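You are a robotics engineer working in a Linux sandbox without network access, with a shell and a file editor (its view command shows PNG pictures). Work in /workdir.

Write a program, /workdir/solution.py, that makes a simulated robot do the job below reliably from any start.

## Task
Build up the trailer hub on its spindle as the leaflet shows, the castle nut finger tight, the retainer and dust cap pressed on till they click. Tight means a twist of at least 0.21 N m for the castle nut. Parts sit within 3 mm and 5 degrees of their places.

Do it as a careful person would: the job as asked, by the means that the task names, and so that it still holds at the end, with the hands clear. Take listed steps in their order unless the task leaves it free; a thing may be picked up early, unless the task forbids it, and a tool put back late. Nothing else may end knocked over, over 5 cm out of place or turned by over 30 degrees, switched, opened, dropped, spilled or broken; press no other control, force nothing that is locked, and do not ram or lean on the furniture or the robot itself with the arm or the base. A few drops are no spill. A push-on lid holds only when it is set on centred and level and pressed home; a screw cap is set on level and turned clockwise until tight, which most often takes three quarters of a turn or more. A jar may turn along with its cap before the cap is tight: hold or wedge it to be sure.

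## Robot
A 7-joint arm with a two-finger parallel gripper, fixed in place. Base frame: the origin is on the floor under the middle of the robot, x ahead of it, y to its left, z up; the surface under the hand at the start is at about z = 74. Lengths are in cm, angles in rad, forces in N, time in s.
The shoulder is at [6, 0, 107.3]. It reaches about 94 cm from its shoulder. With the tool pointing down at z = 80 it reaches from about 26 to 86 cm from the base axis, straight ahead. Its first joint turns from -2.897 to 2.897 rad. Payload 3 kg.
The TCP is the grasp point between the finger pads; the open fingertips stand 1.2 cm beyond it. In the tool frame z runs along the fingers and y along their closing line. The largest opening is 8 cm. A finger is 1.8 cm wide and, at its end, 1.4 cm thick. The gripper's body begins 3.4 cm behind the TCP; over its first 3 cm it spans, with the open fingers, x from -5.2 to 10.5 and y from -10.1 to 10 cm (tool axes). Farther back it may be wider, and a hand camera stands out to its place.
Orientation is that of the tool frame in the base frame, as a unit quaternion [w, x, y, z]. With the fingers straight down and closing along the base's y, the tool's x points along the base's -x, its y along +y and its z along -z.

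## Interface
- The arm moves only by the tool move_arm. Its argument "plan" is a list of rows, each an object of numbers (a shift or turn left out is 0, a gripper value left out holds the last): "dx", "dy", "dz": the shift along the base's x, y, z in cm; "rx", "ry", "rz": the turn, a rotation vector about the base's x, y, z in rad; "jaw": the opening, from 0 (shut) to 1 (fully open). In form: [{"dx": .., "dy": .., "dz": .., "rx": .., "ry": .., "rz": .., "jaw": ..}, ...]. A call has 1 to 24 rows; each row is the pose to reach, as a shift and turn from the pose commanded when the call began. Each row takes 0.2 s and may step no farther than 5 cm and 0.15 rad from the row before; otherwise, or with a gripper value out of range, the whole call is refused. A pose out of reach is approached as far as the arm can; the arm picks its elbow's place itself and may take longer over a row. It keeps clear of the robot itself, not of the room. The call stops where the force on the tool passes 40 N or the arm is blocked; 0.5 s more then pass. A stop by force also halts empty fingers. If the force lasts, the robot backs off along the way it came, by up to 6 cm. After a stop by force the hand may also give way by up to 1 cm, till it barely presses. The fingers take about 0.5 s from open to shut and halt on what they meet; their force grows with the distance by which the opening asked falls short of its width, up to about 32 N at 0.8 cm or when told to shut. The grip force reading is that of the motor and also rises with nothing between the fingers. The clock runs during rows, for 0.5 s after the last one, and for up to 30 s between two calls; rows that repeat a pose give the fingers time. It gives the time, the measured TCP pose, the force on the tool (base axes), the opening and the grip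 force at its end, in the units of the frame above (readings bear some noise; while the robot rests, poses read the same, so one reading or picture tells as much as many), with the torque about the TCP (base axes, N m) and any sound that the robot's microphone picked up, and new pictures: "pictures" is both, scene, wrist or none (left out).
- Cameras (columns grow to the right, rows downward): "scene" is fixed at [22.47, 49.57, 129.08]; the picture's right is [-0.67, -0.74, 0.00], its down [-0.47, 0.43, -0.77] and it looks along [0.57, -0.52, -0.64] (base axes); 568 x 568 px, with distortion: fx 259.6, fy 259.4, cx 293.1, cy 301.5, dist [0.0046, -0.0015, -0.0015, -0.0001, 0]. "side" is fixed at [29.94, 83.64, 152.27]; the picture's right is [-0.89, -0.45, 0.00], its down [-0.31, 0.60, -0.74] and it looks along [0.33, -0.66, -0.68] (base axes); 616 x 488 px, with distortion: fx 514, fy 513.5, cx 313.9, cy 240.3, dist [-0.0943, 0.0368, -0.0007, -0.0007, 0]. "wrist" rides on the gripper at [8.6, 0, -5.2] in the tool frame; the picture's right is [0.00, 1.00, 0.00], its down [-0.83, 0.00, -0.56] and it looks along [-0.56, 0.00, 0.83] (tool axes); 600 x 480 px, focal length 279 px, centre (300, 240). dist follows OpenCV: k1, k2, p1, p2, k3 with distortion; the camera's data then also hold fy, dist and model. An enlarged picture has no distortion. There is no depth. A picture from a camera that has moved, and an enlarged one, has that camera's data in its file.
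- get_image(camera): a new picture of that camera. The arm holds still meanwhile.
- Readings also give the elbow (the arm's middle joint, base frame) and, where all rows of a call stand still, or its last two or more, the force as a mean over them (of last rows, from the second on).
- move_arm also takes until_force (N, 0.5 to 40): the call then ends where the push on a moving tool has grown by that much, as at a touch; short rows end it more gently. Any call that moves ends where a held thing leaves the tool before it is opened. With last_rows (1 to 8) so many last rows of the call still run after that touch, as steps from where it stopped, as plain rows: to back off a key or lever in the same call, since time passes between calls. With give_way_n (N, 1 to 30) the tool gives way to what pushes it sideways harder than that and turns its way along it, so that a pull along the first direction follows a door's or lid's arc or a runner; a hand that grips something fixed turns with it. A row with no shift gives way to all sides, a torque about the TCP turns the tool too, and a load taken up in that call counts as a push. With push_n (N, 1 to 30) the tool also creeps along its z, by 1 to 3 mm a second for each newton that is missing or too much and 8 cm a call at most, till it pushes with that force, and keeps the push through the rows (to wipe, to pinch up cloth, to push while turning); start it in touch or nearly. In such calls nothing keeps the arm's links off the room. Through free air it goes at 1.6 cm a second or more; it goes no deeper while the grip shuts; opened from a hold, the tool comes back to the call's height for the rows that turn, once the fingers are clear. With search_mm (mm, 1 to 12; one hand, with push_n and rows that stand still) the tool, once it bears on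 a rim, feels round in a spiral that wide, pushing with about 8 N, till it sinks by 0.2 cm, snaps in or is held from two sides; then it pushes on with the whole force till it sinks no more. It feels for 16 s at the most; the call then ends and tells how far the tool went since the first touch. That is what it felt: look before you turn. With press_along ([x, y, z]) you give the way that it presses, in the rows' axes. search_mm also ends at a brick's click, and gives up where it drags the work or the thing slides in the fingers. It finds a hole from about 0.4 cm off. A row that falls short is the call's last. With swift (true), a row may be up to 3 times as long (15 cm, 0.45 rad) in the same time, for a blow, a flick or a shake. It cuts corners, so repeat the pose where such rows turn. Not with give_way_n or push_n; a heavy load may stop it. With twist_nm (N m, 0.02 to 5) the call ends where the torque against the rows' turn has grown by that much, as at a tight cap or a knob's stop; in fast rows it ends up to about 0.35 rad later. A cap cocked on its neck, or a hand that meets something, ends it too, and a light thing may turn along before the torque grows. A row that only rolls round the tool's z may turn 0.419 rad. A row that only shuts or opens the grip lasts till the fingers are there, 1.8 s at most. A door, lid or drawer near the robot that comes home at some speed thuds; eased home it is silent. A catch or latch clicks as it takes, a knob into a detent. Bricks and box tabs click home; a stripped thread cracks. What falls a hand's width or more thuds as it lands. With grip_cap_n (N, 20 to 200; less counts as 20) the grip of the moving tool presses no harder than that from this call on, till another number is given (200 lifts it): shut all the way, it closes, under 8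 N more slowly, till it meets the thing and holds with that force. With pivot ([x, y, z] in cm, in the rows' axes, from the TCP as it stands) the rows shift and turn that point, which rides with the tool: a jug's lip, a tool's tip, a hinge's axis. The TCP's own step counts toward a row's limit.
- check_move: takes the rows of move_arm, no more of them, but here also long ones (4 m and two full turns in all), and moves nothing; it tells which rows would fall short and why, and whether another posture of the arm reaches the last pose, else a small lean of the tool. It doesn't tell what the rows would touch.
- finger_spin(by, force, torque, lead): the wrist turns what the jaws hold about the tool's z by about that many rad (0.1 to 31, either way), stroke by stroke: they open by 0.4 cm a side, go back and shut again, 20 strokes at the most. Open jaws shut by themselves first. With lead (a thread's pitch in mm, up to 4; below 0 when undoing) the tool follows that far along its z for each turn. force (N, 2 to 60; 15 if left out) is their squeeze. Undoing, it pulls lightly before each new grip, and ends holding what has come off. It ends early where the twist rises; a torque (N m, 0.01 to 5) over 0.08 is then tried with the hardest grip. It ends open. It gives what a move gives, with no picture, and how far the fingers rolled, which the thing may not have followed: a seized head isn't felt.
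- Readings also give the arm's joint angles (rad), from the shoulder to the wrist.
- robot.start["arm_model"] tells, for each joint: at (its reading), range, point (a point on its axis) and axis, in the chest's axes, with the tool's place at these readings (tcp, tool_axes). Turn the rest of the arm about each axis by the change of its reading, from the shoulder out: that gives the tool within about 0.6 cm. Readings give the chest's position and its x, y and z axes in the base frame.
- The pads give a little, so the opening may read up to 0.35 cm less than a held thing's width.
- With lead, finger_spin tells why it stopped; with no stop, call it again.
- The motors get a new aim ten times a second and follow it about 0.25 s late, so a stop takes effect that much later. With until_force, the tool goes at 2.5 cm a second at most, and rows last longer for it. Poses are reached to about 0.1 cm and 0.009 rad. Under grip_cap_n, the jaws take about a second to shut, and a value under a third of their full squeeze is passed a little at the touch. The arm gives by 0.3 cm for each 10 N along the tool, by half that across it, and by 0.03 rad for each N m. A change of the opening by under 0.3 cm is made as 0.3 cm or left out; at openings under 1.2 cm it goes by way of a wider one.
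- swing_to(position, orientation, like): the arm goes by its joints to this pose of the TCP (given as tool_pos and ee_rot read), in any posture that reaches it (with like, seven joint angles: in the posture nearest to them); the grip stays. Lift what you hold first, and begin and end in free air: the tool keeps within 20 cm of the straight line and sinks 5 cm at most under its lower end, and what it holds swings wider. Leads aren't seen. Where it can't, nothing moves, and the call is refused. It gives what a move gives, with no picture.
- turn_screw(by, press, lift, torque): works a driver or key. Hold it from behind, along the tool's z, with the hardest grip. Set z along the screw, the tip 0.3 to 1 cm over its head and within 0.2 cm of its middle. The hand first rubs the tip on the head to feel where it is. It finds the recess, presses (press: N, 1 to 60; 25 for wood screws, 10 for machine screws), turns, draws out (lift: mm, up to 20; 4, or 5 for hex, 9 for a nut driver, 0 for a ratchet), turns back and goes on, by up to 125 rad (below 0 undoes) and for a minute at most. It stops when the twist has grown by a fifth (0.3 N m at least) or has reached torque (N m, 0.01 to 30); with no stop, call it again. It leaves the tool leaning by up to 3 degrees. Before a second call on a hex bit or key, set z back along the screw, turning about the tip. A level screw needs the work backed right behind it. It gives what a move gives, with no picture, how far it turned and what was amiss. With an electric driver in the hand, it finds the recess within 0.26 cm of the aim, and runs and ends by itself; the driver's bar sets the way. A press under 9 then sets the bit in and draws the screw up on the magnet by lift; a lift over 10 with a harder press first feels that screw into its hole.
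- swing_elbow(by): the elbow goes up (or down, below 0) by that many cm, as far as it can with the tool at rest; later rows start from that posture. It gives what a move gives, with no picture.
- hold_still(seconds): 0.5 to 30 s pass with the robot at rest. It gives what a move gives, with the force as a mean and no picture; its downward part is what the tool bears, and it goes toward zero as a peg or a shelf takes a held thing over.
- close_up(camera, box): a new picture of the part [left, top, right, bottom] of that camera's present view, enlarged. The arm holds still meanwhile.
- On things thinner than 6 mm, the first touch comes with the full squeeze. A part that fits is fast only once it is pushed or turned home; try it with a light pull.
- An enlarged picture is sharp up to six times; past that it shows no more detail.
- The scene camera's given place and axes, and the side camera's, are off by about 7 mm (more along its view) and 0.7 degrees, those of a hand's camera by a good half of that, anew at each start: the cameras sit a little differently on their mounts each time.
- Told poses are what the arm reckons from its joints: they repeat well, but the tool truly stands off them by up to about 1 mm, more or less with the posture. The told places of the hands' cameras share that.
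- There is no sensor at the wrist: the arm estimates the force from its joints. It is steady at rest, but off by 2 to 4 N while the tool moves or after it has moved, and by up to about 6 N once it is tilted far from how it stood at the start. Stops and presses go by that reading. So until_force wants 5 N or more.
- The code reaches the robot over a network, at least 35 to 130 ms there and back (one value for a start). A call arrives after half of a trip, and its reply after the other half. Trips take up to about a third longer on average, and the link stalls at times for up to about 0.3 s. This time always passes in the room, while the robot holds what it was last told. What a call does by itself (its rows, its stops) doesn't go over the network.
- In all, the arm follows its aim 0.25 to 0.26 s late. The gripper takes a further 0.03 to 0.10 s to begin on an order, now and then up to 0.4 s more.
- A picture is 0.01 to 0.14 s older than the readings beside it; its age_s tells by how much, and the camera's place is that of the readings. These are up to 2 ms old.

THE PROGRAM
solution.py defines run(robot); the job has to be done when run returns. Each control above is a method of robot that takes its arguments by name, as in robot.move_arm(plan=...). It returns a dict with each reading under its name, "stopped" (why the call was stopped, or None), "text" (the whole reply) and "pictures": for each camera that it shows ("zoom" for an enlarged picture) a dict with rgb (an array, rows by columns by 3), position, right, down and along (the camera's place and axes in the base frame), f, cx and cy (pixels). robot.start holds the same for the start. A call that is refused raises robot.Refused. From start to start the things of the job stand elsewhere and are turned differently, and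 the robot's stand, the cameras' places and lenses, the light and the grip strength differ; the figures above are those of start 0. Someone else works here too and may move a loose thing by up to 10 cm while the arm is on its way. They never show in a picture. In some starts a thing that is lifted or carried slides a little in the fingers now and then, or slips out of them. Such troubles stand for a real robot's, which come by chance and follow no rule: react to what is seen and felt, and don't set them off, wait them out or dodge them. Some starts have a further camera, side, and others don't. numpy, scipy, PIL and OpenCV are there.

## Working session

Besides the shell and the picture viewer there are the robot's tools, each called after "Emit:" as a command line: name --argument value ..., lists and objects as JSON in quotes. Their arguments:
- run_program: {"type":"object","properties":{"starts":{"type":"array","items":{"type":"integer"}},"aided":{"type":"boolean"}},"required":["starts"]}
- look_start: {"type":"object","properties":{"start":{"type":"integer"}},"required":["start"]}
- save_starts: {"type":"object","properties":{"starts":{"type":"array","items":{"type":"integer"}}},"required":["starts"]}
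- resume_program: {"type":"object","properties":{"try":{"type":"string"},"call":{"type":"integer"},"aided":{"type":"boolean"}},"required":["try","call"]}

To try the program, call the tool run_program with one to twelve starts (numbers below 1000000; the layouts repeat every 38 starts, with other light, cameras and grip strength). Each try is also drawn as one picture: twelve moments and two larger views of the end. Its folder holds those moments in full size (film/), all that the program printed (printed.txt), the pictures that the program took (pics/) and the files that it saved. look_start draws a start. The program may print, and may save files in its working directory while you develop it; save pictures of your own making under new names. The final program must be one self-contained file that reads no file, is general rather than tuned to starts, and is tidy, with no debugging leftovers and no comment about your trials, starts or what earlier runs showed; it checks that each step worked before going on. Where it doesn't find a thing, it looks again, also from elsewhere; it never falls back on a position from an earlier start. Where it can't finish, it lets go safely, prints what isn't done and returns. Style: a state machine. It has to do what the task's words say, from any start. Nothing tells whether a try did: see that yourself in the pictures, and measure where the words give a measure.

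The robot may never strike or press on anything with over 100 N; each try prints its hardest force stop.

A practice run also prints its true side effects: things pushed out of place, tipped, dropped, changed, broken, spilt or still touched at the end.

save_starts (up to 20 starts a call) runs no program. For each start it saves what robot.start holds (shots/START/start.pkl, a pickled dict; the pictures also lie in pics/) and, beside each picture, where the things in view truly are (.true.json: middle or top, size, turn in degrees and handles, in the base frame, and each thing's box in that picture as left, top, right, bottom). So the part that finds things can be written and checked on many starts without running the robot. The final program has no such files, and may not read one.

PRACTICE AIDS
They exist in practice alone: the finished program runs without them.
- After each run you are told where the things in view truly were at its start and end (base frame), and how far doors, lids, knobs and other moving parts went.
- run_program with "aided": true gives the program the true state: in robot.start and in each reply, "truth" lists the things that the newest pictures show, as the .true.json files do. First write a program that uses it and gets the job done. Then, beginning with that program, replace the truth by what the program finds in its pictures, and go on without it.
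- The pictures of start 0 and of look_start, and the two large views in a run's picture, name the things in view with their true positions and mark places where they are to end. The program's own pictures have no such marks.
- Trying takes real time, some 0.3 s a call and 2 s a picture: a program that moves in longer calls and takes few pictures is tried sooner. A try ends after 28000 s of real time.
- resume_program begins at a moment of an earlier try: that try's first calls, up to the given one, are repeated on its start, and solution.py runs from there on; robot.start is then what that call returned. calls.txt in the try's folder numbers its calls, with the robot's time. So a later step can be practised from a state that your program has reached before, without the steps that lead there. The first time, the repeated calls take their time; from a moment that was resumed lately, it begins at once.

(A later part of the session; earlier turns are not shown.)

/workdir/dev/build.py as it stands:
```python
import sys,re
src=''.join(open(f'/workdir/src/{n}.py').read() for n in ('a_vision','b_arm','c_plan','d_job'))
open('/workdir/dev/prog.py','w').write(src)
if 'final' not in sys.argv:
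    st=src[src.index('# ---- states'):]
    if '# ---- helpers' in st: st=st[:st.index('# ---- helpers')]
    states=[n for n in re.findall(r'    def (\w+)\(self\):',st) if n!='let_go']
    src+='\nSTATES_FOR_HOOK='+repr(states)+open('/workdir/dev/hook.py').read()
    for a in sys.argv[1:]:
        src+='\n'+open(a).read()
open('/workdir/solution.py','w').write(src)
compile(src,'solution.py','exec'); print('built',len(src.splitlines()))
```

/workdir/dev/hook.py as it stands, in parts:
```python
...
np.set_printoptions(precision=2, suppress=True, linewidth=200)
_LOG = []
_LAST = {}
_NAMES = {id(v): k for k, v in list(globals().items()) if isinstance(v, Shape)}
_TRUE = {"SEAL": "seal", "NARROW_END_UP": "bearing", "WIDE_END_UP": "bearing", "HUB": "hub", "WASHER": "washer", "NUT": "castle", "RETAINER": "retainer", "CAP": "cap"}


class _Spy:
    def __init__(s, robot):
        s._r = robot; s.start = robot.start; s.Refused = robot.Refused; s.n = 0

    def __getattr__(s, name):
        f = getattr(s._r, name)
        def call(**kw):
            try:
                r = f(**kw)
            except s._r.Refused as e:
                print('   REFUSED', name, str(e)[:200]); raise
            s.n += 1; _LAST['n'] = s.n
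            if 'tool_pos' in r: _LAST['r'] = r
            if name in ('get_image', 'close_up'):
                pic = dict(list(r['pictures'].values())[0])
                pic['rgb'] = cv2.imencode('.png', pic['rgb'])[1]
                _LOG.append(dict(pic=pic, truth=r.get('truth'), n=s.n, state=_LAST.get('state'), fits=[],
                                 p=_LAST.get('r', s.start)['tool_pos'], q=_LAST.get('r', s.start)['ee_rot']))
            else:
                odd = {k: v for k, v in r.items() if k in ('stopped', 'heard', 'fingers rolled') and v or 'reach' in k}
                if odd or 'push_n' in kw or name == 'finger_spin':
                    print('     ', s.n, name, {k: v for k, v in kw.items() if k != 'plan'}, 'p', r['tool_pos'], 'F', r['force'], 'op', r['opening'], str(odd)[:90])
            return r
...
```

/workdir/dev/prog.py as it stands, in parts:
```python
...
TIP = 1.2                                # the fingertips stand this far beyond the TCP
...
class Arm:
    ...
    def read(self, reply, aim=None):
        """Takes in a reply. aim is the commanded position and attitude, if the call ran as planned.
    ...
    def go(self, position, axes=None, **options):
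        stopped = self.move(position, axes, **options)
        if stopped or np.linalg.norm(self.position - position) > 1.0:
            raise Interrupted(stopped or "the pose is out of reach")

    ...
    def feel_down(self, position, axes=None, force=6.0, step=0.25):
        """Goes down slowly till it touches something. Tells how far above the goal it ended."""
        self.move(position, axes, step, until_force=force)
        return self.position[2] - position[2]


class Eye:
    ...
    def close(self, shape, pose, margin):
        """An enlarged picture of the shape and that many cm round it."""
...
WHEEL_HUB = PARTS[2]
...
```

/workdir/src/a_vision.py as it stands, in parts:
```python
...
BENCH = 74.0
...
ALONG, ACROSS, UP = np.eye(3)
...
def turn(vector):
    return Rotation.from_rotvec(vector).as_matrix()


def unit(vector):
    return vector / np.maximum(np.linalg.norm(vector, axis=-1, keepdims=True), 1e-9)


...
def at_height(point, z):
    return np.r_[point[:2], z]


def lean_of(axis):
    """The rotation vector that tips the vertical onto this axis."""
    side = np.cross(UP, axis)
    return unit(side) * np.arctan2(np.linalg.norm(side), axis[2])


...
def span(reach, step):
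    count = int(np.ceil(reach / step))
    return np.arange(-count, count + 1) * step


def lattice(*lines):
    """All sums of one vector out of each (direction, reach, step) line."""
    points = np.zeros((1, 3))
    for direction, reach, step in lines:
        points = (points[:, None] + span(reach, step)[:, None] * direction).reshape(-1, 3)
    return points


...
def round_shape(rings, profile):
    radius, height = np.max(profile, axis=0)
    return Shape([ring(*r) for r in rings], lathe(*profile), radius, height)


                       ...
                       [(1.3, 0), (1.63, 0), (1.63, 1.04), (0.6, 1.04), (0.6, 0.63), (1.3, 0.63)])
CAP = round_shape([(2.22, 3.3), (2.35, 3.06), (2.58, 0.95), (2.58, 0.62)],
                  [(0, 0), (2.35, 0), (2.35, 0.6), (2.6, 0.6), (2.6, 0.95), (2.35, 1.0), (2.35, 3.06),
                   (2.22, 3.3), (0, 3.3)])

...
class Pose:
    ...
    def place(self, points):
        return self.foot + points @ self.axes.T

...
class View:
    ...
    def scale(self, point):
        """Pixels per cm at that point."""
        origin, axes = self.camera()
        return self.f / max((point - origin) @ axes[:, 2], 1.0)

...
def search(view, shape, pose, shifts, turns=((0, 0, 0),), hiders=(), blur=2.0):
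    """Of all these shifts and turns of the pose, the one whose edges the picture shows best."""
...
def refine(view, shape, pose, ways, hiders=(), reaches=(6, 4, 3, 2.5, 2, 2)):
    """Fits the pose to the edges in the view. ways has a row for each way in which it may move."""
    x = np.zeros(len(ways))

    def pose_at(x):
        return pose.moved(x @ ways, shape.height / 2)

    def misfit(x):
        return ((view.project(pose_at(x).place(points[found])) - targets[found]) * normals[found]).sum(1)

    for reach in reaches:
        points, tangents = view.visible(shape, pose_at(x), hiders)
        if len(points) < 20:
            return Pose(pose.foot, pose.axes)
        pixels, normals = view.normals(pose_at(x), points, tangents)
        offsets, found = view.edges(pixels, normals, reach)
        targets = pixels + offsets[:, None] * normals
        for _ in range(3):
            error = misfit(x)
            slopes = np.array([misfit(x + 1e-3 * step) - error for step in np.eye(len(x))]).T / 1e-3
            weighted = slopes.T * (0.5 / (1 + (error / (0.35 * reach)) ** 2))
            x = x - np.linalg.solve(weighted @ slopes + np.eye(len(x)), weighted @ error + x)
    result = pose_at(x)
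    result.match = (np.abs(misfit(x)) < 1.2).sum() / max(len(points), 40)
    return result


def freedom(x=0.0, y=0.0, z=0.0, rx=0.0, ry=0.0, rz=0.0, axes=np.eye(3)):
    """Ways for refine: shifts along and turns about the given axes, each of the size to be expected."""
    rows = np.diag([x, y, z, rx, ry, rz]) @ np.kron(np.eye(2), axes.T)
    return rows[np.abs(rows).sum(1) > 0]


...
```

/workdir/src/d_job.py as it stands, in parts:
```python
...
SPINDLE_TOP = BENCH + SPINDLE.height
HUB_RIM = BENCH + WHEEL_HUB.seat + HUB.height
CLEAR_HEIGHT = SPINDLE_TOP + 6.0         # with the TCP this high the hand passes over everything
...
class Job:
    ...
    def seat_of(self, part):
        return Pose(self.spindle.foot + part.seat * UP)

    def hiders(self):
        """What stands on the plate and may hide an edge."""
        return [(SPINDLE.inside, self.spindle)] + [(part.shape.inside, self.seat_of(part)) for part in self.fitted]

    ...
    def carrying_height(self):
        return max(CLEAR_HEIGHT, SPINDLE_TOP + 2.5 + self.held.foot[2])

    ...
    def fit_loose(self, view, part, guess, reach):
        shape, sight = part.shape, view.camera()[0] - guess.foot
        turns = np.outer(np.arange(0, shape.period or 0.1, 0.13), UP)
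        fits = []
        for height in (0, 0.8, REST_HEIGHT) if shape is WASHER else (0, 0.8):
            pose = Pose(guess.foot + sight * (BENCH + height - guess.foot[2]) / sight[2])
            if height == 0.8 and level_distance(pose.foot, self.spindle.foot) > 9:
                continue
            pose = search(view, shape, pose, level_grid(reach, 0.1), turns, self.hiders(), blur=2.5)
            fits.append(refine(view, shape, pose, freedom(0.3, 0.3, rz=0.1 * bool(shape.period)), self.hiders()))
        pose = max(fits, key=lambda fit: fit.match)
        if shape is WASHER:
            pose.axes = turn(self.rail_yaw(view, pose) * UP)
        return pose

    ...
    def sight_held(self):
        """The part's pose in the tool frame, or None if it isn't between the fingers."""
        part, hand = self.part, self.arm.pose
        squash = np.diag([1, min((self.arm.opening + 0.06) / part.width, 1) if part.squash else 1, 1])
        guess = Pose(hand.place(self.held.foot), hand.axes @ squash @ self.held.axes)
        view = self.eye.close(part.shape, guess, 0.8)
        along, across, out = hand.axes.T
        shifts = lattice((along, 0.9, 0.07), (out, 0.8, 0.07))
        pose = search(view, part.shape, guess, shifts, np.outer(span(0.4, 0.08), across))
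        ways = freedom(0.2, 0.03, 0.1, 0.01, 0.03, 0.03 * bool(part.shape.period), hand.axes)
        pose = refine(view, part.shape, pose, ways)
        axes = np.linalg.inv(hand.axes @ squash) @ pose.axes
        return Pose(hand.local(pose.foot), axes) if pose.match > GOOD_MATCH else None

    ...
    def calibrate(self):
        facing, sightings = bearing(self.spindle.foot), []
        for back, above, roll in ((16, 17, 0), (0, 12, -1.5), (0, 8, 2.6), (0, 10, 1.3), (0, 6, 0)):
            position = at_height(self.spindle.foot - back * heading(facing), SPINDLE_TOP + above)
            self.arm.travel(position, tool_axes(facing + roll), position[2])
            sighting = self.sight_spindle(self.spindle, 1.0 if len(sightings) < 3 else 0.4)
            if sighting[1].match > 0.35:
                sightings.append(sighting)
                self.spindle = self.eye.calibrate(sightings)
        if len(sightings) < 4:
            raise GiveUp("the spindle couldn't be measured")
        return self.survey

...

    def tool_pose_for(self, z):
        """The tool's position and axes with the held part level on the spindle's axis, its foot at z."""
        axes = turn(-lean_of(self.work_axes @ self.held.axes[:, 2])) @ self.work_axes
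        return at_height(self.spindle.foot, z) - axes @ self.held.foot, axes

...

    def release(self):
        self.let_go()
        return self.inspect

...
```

```bash
cd /workdir && python - <<'E'
p='src/a_vision.py'; s=open(p).read()
s=s.replace('''CAP = round_shape([(2.22, 3.3), (2.35, 3.06), (2.58, 0.95), (2.58, 0.62)],
                  [(0, 0), (2.35, 0), (2.35, 0.6), (2.6, 0.6), (2.6, 0.95), (2.35, 1.0), (2.35, 3.06),
                   (2.22, 3.3), (0, 3.3)])''','''CAP = round_shape([(2.206, 3.255), (2.304, 3.005), (2.55, 0.952), (2.55, 0.75), (2.295, 0.95)],
                  [(0, 0), (2.3, 0), (2.3, 0.75), (2.56, 0.75), (2.56, 0.95), (2.3, 0.95), (2.3, 3.0),
                   (2.2, 3.26), (0, 3.3)])''')
s=s.replace('''    result.match = (np.abs(misfit(x)) < 1.2).sum() / max(len(points), 40)''','''    tolerance = max(1.2, 0.028 * view.scale(result.foot))
    result.match = (np.abs(misfit(x)) < tolerance).sum() / max(len(points), 40)''')
open(p,'w').write(s)

p='src/d_job.py'; s=open(p).read()
s=s.replace('''((16, 17, 0), (0, 12, -1.5), (0, 8, 2.6), (0, 10, 1.3), (0, 6, 0)):''','''((16, 17, 0), (0, 12, -1.5), (0, 8, 2.6), (0, 2, 1.5), (0, 2, -1.2), (0, 1, 0)):''')
s=s.replace('''            fits.append(refine(view, shape, pose, freedom(0.3, 0.3, rz=0.1 * bool(shape.period)), self.hiders()))''','''            fits.append(refine(view, shape, pose, freedom(0.3, 0.3, 0.02, rz=0.1 * bool(shape.period)), self.hiders()))''')
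s=s.replace('''return max(CLEAR_HEIGHT, SPINDLE_TOP + 2.5 + self.held.foot[2])''','''return max(CLEAR_HEIGHT - 1, SPINDLE_TOP + 3.0 + self.held.foot[2])''')
s=s.replace('''        view = self.eye.close(part.shape, guess, 0.8)
        along, across, out = hand.axes.T
        shifts = lattice((along, 0.9, 0.07), (out, 0.8, 0.07))
        pose = search(view, part.shape, guess, shifts, np.outer(span(0.4, 0.08), across))
        ways = freedom(0.2, 0.03, 0.1, 0.01, 0.03, 0.03 * bool(part.shape.period), hand.axes)
        pose = refine(view, part.shape, pose, ways)
''','''        view = self.eye.close(part.shape, guess, 0.8)
        along, across, out = hand.axes.T
        shifts = lattice((along, 0.9, 0.07), (out, 1.5, 0.07)) + 0.9 * out
        pose = search(view, part.shape, guess, shifts, np.outer(span(0.4, 0.08), across), self.hiders())
        ways = freedom(0.2, 0.03, 0.1, 0.01, 0.03, 0.03 * bool(part.shape.period), hand.axes)
        pose = refine(view, part.shape, pose, ways, self.hiders())
''')
a=s.index('    def tool_pose_for'); b=s.index('    def release')
s=s[:a]+'''    def tool_pose_for(self, foot):
        """The tool's position and axes with the held part level and its foot at that point."""
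        axes = turn(-lean_of(self.work_axes @ self.held.axes[:, 2])) @ self.work_axes
        return foot - axes @ self.held.foot, axes

    def put_on(self):
        """Lowers the part over the spindle as far as the hand can follow, or till it bears.
        A ring that catches on an edge tips in the fingers: it is levelled and tried nearer to that edge."""
        arm, part, middle = self.arm, self.part, self.spindle.foot
        top = max([SPINDLE_TOP] + [self.seat_of(other).foot[2] + other.shape.height for other in self.fitted])
        arm.go(*self.tool_pose_for(at_height(middle, top + 0.8)), step=1.0, settle=1)
        floor = HUB_RIM + TIP + 0.1 if WHEEL_HUB in self.fitted else SPINDLE_TOP - 3.0
        for force in (6, 7, 8, 10, 12, 15):
            position, axes = self.tool_pose_for(at_height(middle, BENCH + part.touch))
            arm.feel_down(at_height(position, max(position[2] - 0.5, floor)), axes, force)
            if arm.position[2] < max(position[2], floor) + 0.25:
                return {"slip": self.release, "screw": self.screw, "press": self.press}[part.fitting]
            self.held = self.sight_held()
            if not self.held:
                return self.recover
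            foot, lean = arm.pose.place(self.held.foot), (arm.axes @ self.held.axes[:, 2]) * [1, 1, 0]
            middle = foot - 0.03 * unit(lean) * (0.03 < np.linalg.norm(lean) < 0.2)
            arm.go(*self.tool_pose_for(middle + 0.8 * UP), step=0.5, settle=1)
        return self.carry

'''+s[b:]
open(p,'w').write(s)

p='dev/hook.py'; s=open(p).read()
s=s.replace('''_LOG = []
''','''_LOG = []
_OUT = open('dev.txt', 'w'); _print = print; _BRIEF = []


def print(*a):
    line = ' '.join(map(str, a)); _OUT.write(line + '\\n'); _OUT.flush()
    if line.startswith(('Stopped', 'The hub', 'END')): _print(line[:200])


''')
s=s.replace('''str(odd)[:90])''','''str(odd).replace("'stopped': ", '').replace('stopped in ', '').replace('the force on the tool changed by as much as was asked', 'touch').replace('; the commanded pose is now the measured one', '')[:70])''')
open(p,'w').write(s)
E
python dev/build.py
cat > dev/summ.py <<'E'
import sys,glob,re
for d in sorted(glob.glob('/workdir/runs/'+sys.argv[1]+'*'),key=lambda d:(d[:17],int(re.search(r'start(\d+)',d).group(1)))):
    try: T=open(d+'/dev.txt').read().splitlines()
    except OSError: continue
    ev=[];st='';n=0
    for l in T:
        m=re.match(r'\[(\w+)\] t=\S+ (\w+) ?(.*?) p \[',l)
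        if m:
            n=m.group(1); st=m.group(2)+':'+''.join(w[:3] for w in m.group(3).split()[-2:])
            if m.group(2) not in('find_spindle','calibrate','survey','choose','approach','grip','carry','put_on','release','inspect','screw','press','finish'): ev.append(f'{n}{st}')
        elif '!!' in l: ev.append('!'+('LEFT' if 'left the tool' in l else '40N' if '40 N' in l else l.split('!! ')[1][:50]))
        elif 'REFUSED' in l: ev.append('REFUSED')
        elif 'touch' in l and st.startswith('put_on:inn'): ev.append('c')
        elif 'push_n' in l and 'heard' in l: ev.append('snap'+re.search(r"'push_n': (\d+)",l).group(1))
        elif "'thud'" in l: ev.append('thud')
    print(d.split('/')[-1],' '.join(ev)[:int(sys.argv[2]) if len(sys.argv)>2 else 420],'|',T[-2][:40],T[-1][4:])
E
```

```text
built 1151
```

Emit:
run_program --starts '[0,1,5,6,7,8]' --aided true

```text
start 0: the program ran to its end; ended at 485 s after 246 calls; force stops 0; side effects: none; picture: runs/019_start0/film.png
truly, at the start (base frame, cm): grease seal middle [65.9, 40.1, 74.4], turned -76.0 degrees; taper bearing middle [54.8, 38.3, 74.7], turned -135.0 degrees; wheel hub middle [78.3, 21.4, 78.0], turned 174.0 degrees; taper bearing middle [53.0, 20.4, 74.8], turned 64.0 degrees; spindle washer middle [68.8, 8.2, 75.7], turned 73.0 degrees; castle nut middle [72.2, 47.2, 74.9], turned 79.0 degrees; nut retainer middle [51.6, 10.5, 74.5], turned 12.0 degrees; dust cap middle [79.3, 34.3, 75.6], turned 13.0 degrees
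truly, at the end (base frame, cm): grease seal middle [68.0, 25.0, 78.2], turned -118.0 degrees; taper bearing middle [68.0, 25.0, 79.5], turned -157.0 degrees; wheel hub middle [68.0, 25.0, 82.4], turned 162.0 degrees; taper bearing middle [68.0, 25.0, 85.0], turned 62.0 degrees; spindle washer middle [68.1, 25.0, 85.9], turned 125.0 degrees; castle nut middle [68.0, 25.0, 86.9], turned 52.0 degrees; nut retainer middle [68.0, 25.0, 88.0], turned 15.0 degrees; dust cap middle [68.0, 25.0, 87.4], turned -4.0 degrees; washer rest middle [68.8, 8.2, 74.8], turned -17.0 degrees; leaflet middle [100.6, 30.0, 87.3], turned -90.0 degrees
The hub is built up.
END t 485.0 calls 246 pictures 65 cpu 33

start 1: the program ran to its end; ended at 437 s after 205 calls; force stops 0; side effects: none; picture: runs/019_start1/film.png
truly, at the start (base frame, cm): grease seal middle [69.4, 35.8, 74.4], turned 91.0 degrees; taper bearing middle [60.6, 42.9, 74.7], turned -8.0 degrees; wheel hub middle [75.8, 15.2, 78.0], turned 92.0 degrees; taper bearing middle [59.8, 5.8, 74.8], turned 68.0 degrees; spindle washer middle [61.0, -11.3, 75.7], turned 106.0 degrees; castle nut middle [44.8, -8.5, 74.9], turned 111.0 degrees; nut retainer middle [69.5, -5.3, 74.5], turned -105.0 degrees; dust cap middle [48.8, 25.2, 75.6], turned 141.0 degrees
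truly, at the end (base frame, cm): grease seal middle [63.0, 20.0, 78.2], turned 68.0 degrees; taper bearing middle [63.0, 20.0, 79.5], turned -23.0 degrees; wheel hub middle [63.0, 20.0, 82.4], turned 99.0 degrees; taper bearing middle [63.0, 20.0, 85.0], turned 25.0 degrees; spindle washer middle [63.0, 20.0, 85.9], turned 113.0 degrees; castle nut middle [63.0, 20.0, 86.9], turned 157.0 degrees; nut retainer middle [63.0, 20.0, 88.0], turned -85.0 degrees; dust cap middle [63.0, 20.0, 87.4], turned 160.0 degrees; leaflet middle [94.9, 25.5, 87.3], turned -86.0 degrees
The hub is built up.
END t 436.8 calls 205 pictures 56 cpu 30

start 5: the program ran to its end; ended at 518 s after 271 calls; force stops 0; side effects: none; picture: runs/019_start5/film.png
truly, at the start (base frame, cm): grease seal middle [57.5, 43.0, 74.4], turned -35.0 degrees; taper bearing middle [74.3, 48.7, 74.7], turned 77.0 degrees; wheel hub middle [72.7, 35.6, 78.0], turned 163.0 degrees; taper bearing middle [47.2, 4.4, 74.8], turned 101.0 degrees; spindle washer middle [56.7, -8.6, 75.7], turned 71.0 degrees; castle nut middle [60.9, -19.3, 74.9], turned 131.0 degrees; nut retainer middle [80.3, 10.0, 74.5], turned 47.0 degrees; dust cap middle [48.6, 19.0, 75.6], turned -47.0 degrees; washer rest middle [56.7, -8.6, 74.8], turned -19.0 degrees
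truly, at the end (base frame, cm): grease seal middle [63.0, 20.0, 78.2], turned -31.0 degrees; taper bearing middle [63.0, 20.0, 79.5], turned 45.0 degrees; wheel hub middle [63.0, 20.0, 82.4], turned 143.0 degrees; taper bearing middle [63.0, 20.0, 85.0], turned 113.0 degrees; spindle washer middle [63.0, 20.0, 85.9], turned 111.0 degrees; castle nut middle [63.0, 20.0, 86.9], turned 156.0 degrees; nut retainer middle [63.0, 20.0, 88.0], turned 62.0 degrees; dust cap middle [63.1, 20.0, 87.4], turned -52.0 degrees; leaflet middle [95.4, 11.1, 87.3], turned -87.0 degrees
The hub is built up.
END t 517.6 calls 271 pictures 71 cpu 39

start 6: the program ran to its end; ended at 450 s after 223 calls; force stops 0; side effects: none; picture: runs/019_start6/film.png
truly, at the start (base frame, cm): grease seal middle [51.2, 0.3, 74.4], turned -120.0 degrees; taper bearing middle [47.9, 11.5, 74.7], turned 131.0 degrees; wheel hub middle [72.1, 15.4, 78.0], turned -30.0 degrees; taper bearing middle [58.2, -12.4, 74.8], turned 113.0 degrees; spindle washer middle [69.0, -21.1, 75.7], turned 89.0 degrees; castle nut middle [47.1, -34.0, 74.9], turned 157.0 degrees; nut retainer middle [76.3, -3.0, 74.5], turned 161.0 degrees; dust cap middle [43.5, -9.2, 75.6], turned 177.0 degrees
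truly, at the end (base frame, cm): grease seal middle [63.0, 0.0, 78.2], turned -124.0 degrees; taper bearing middle [63.0, 0.0, 79.5], turned 113.0 degrees; wheel hub middle [63.0, 0.0, 82.4], turned -43.0 degrees; taper bearing middle [63.0, 0.0, 85.0], turned 47.0 degrees; spindle washer middle [62.9, 0.0, 85.9], turned 86.0 degrees; castle nut middle [63.0, 0.0, 86.9], turned -161.0 degrees; nut retainer middle [63.0, 0.0, 88.0], turned -166.0 degrees; dust cap middle [63.0, 0.0, 87.4], turned -169.0 degrees; washer rest middle [69.0, -21.1, 74.8], turned -1.0 degrees; leaflet middle [94.1, -7.6, 87.3], turned -93.0 degrees
The hub is built up.
END t 450.0 calls 223 pictures 59 cpu 34

start 7: the program ran to its end; ended at 462 s after 225 calls; force stops 0; side effects: none; picture: runs/019_start7/film.png
truly, at the start (base frame, cm): grease seal middle [78.2, 26.1, 74.4], turned -131.0 degrees; taper bearing middle [53.8, 26.1, 74.7], turned 103.0 degrees; wheel hub middle [68.1, 54.2, 78.0], turned 124.0 degrees; taper bearing middle [74.7, 16.8, 74.8], turned 113.0 degrees; spindle washer middle [60.8, 0.6, 75.7], turned 100.0 degrees; castle nut middle [63.8, 12.8, 74.9], turned 110.0 degrees; nut retainer middle [51.3, 11.0, 74.5], turned -78.0 degrees; dust cap middle [71.0, 6.3, 75.6], turned 71.0 degrees
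truly, at the end (base frame, cm): grease seal middle [68.0, 30.0, 78.2], turned -122.0 degrees; taper bearing middle [68.0, 30.0, 79.5], turned 96.0 degrees; wheel hub middle [68.0, 30.1, 82.4], turned 103.0 degrees; taper bearing middle [68.0, 30.1, 85.0], turned 18.0 degrees; spindle washer middle [68.0, 30.1, 85.9], turned 126.0 degrees; castle nut middle [68.0, 30.0, 86.9], turned 97.0 degrees; nut retainer middle [68.0, 30.0, 88.0], turned -66.0 degrees; dust cap middle [68.0, 30.1, 87.5], turned 91.0 degrees; leaflet middle [97.5, 24.9, 87.3], turned -89.0 degrees
The hub is built up.
END t 462.1 calls 225 pictures 60 cpu 36

start 8: the program ran to its end; ended at 427 s after 204 calls; force stops 0; side effects: none; picture: runs/019_start8/film.png
truly, at the start (base frame, cm): grease seal middle [52.7, 11.4, 74.4], turned -64.0 degrees; taper bearing middle [55.0, 28.3, 74.7], turned 18.0 degrees; wheel hub middle [70.4, 41.4, 78.0], turned -16.0 degrees; taper bearing middle [52.9, -3.3, 74.8], turned 120.0 degrees; spindle washer middle [57.0, -21.9, 75.7], turned 120.0 degrees; castle nut middle [61.1, -4.2, 74.9], turned 19.0 degrees; nut retainer middle [69.3, -26.5, 74.5], turned -132.0 degrees; dust cap middle [70.0, -10.8, 75.6], turned 87.0 degrees; washer rest middle [57.0, -21.9, 74.8], turned 30.0 degrees
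truly, at the end (base frame, cm): grease seal middle [63.0, 10.0, 78.2], turned -84.0 degrees; taper bearing middle [63.0, 10.0, 79.5], turned 0.0 degrees; wheel hub middle [63.0, 10.0, 82.4], turned -39.0 degrees; taper bearing middle [63.0, 10.0, 85.0], turned 109.0 degrees; spindle washer middle [63.1, 10.0, 85.9], turned 101.0 degrees; castle nut middle [63.0, 10.0, 86.9], turned 144.0 degrees; nut retainer middle [62.4, 10.0, 88.3], turned -36.0 degrees; dust cap middle [70.0, -10.8, 75.6], turned 87.0 degrees; leaflet middle [92.3, 0.3, 87.3], turned -90.0 degrees; washer rest middle [57.0, -21.9, 74.8], turned 30.0 degrees
Stopped: the nut retainer isn't in its place. Not fitted: nut retainer, dust cap.
END t 426.6 calls 204 pictures 57 cpu 32
```

```bash
cd /workdir && python dev/summ.py 019; tail -16 runs/019_start8/dev.txt | cut -c1-170; tail -14 runs/019_start7/dev.txt | cut -c1-170; python dev/t_bias.py 019_start0 019_start1 019_start5 019_start6 | grep -v spindle
```

```text
019_start0 c 148set_down:casnut snap30 215set_down:duscap snap10 | The hub is built up. t 485.0 calls 246 pictures 65 cpu 33
019_start1 snap30 snap20 | The hub is built up. t 436.8 calls 205 pictures 56 cpu 30
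019_start5 39recover:gresea 76set_down:whehub 95set_down:innbea c snap30 snap10 | The hub is built up. t 517.6 calls 271 pictures 71 cpu 39
019_start6 80set_down:nutret snap30 snap20 | The hub is built up. t 450.0 calls 223 pictures 59 cpu 34
019_start7 c 82set_down:whehub snap20 snap30 | The hub is built up. t 462.1 calls 225 pictures 60 cpu 36
019_start8 !LEFT 175recover:nutret !GiveUp the nut retainer isn't in its place | Stopped: the nut retainer isn't in its p t 426.6 calls 204 pictures 57 cpu 32
    grasp yaw -0.00 tilt 0.0 shift [-0.    0.    1.35] room 3.0
[184] t=397.1 grip nut retainer p [ 65.99 -25.56  82.38] op 5.28
    fit[54] RETAINER [ 65.81 -25.59  73.98] tilt 0.0 m 0.65 s 0.39 err [-0.09  0.11 -0.  ] true tilt 180
[190] t=405.4 carry nut retainer p [ 65.73 -25.56  77.29] op 3.15 held [-0.05 -0.    1.32] [ 0.  0. -1.]
    fit[55] RETAINER [63.79 10.2  89.33] tilt 13.5 m 0.57 s 0.34 err [ 0.81  0.21 -1.46] true tilt 180
[193] t=409.6 put_on nut retainer p [63.04 10.06 92.13] op 3.15 held [-0.76 -0.01  2.8 ] [-0.24 -0.   -0.97]
[195] t=413.3 press nut retainer p [61.65  9.79 89.88] op 3.15 held [-0.76 -0.01  2.8 ] [-0.24 -0.   -0.97]
      196 move_arm {'push_n': 10, 'give_way_n': 3} p [61.92, 9.93, 89.13] F [-1.6, 1.1, 7.5] op 3.15 {}
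      197 move_arm {'push_n': 20, 'give_way_n': 3} p [62.04, 9.99, 89.04] F [-5.4, 0.3, 18.6] op 3.11 {}
      198 move_arm {'push_n': 30, 'give_way_n': 3} p [62.12, 9.99, 88.95] F [-10.4, -0.6, 29.6] op 3.11 {}
      199 move_arm {'push_n': 30, 'give_way_n': 3} p [62.12, 9.99, 88.95] F [-7.8, 0.8, 29.0] op 3.11 {}
[201] t=424.4 inspect nut retainer p [62.11  9.97 92.01] op 5.63
    fit[56] RETAINER [62.92 10.1  87.18] tilt 0.3 m 0.47 s 0.22 err [ 0.52  0.1  -0.6 ] true tilt 180
   !! GiveUp the nut retainer isn't in its place
Stopped: the nut retainer isn't in its place. Not fitted: nut retainer, dust cap.
END t 426.6 calls 204 pictures 57 cpu 32
    fit[57] CAP [70.75  6.29 73.94] tilt 0.0 m 0.88 s 0.69 err [-0.25 -0.01 -0.01] true tilt 0
[211] t=439.9 carry dust cap p [70.73  6.3  78.37] op 4.64 held [0.02 0.   2.49] [-0. -0. -1.]
    fit[58] CAP [67.94 30.06 90.04] tilt 0.3 m 0.92 s 0.49 err [-0.16 -0.05 -0.11] true tilt 0
[214] t=443.7 put_on dust cap p [67.95 30.01 92.6 ] op 4.64 held [-0.01  0.04  2.56] [-0. -0. -1.]
      216 move_arm {'until_force': 6} p [67.9, 29.93, 88.69] F [-0.8, -0.5, 0.3] op 4.64 {"row 15: touch; the commanded pose now lies on the row's line, as far
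[216] t=449.1 press dust cap p [67.9  29.93 88.69] op 4.64 held [-0.01  0.04  2.56] [-0. -0. -1.]
      217 move_arm {'push_n': 10, 'give_way_n': 3} p [67.8, 29.92, 88.36] F [-1.7, 0.5, 8.8] op 4.64 {}
      218 move_arm {'push_n': 20, 'give_way_n': 3} p [67.82, 29.94, 88.35] F [-3.1, -0.7, 20.2] op 4.64 {}
      219 move_arm {'push_n': 30, 'give_way_n': 3} p [67.81, 29.96, 88.19] F [-3.8, -1.4, 29.4] op 4.64 {'heard': 'snap'}
[221] t=458.4 inspect dust cap p [67.48 29.75 90.73] op 7.03
    fit[59] CAP [67.82 29.98 85.8 ] tilt 0.1 m 0.86 s 0.45 err [-0.18 -0.12 -0.05] true tilt 0
[224] t=460.4 finish dust cap p [67.92 30.   94.11] op 7.03
The hub is built up.
END t 462.1 calls 225 pictures 60 cpu 36
019_start0 23 mount [-0.32 -0.23  0.58  0.14 -0.36  0.49] corr [ 0.02  0.02 -0.05  0.07 -0.16  0.09] rms [0.044 0.026] [0.03  0.021]
    survey [-0.062 -0.015] [-0.002  0.   ]    approach [0.009 0.013] [0.009 0.004]    grip [-0.002  0.024] [-0.007 -0.004]
019_start1 21 mount [ 0.04 -0.03 -0.51  0.13  0.1   0.07] corr [ 0.02 -0.08 -0.15 -0.1  -0.26  0.1 ] rms [0.09  0.035] [0.027 0.028]
    survey [-0.181 -0.025] [-0.002  0.001]    approach [-0.027 -0.053] [0.002 0.01 ]    grip [-0.019 -0.038] [-0.    -0.011]
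019_start5 28 mount [ 0.12 -0.44  0.04 -0.52  0.23 -0.16] corr [ 0.03  0.03 -0.05 -0.05 -0.06  0.15] rms [0.035 0.041] [0.025 0.035]
    survey [-0.016  0.065] [0.001 0.002]    approach [0.015 0.049] [-0.003  0.006]    grip [0.019 0.048] [ 0.003 -0.008]
019_start6 23 mount [ 0.21  0.07 -0.37 -0.46 -0.09 -0.59] corr [ 0.01  0.02 -0.05  0.   -0.24 -0.14] rms [0.067 0.045] [0.039 0.041]
    survey [-0.131  0.029] [-0.001 -0.002]    approach [-0.025  0.028] [0.006 0.005]    grip [-0.021  0.035] [-0.005 -0.003]
```

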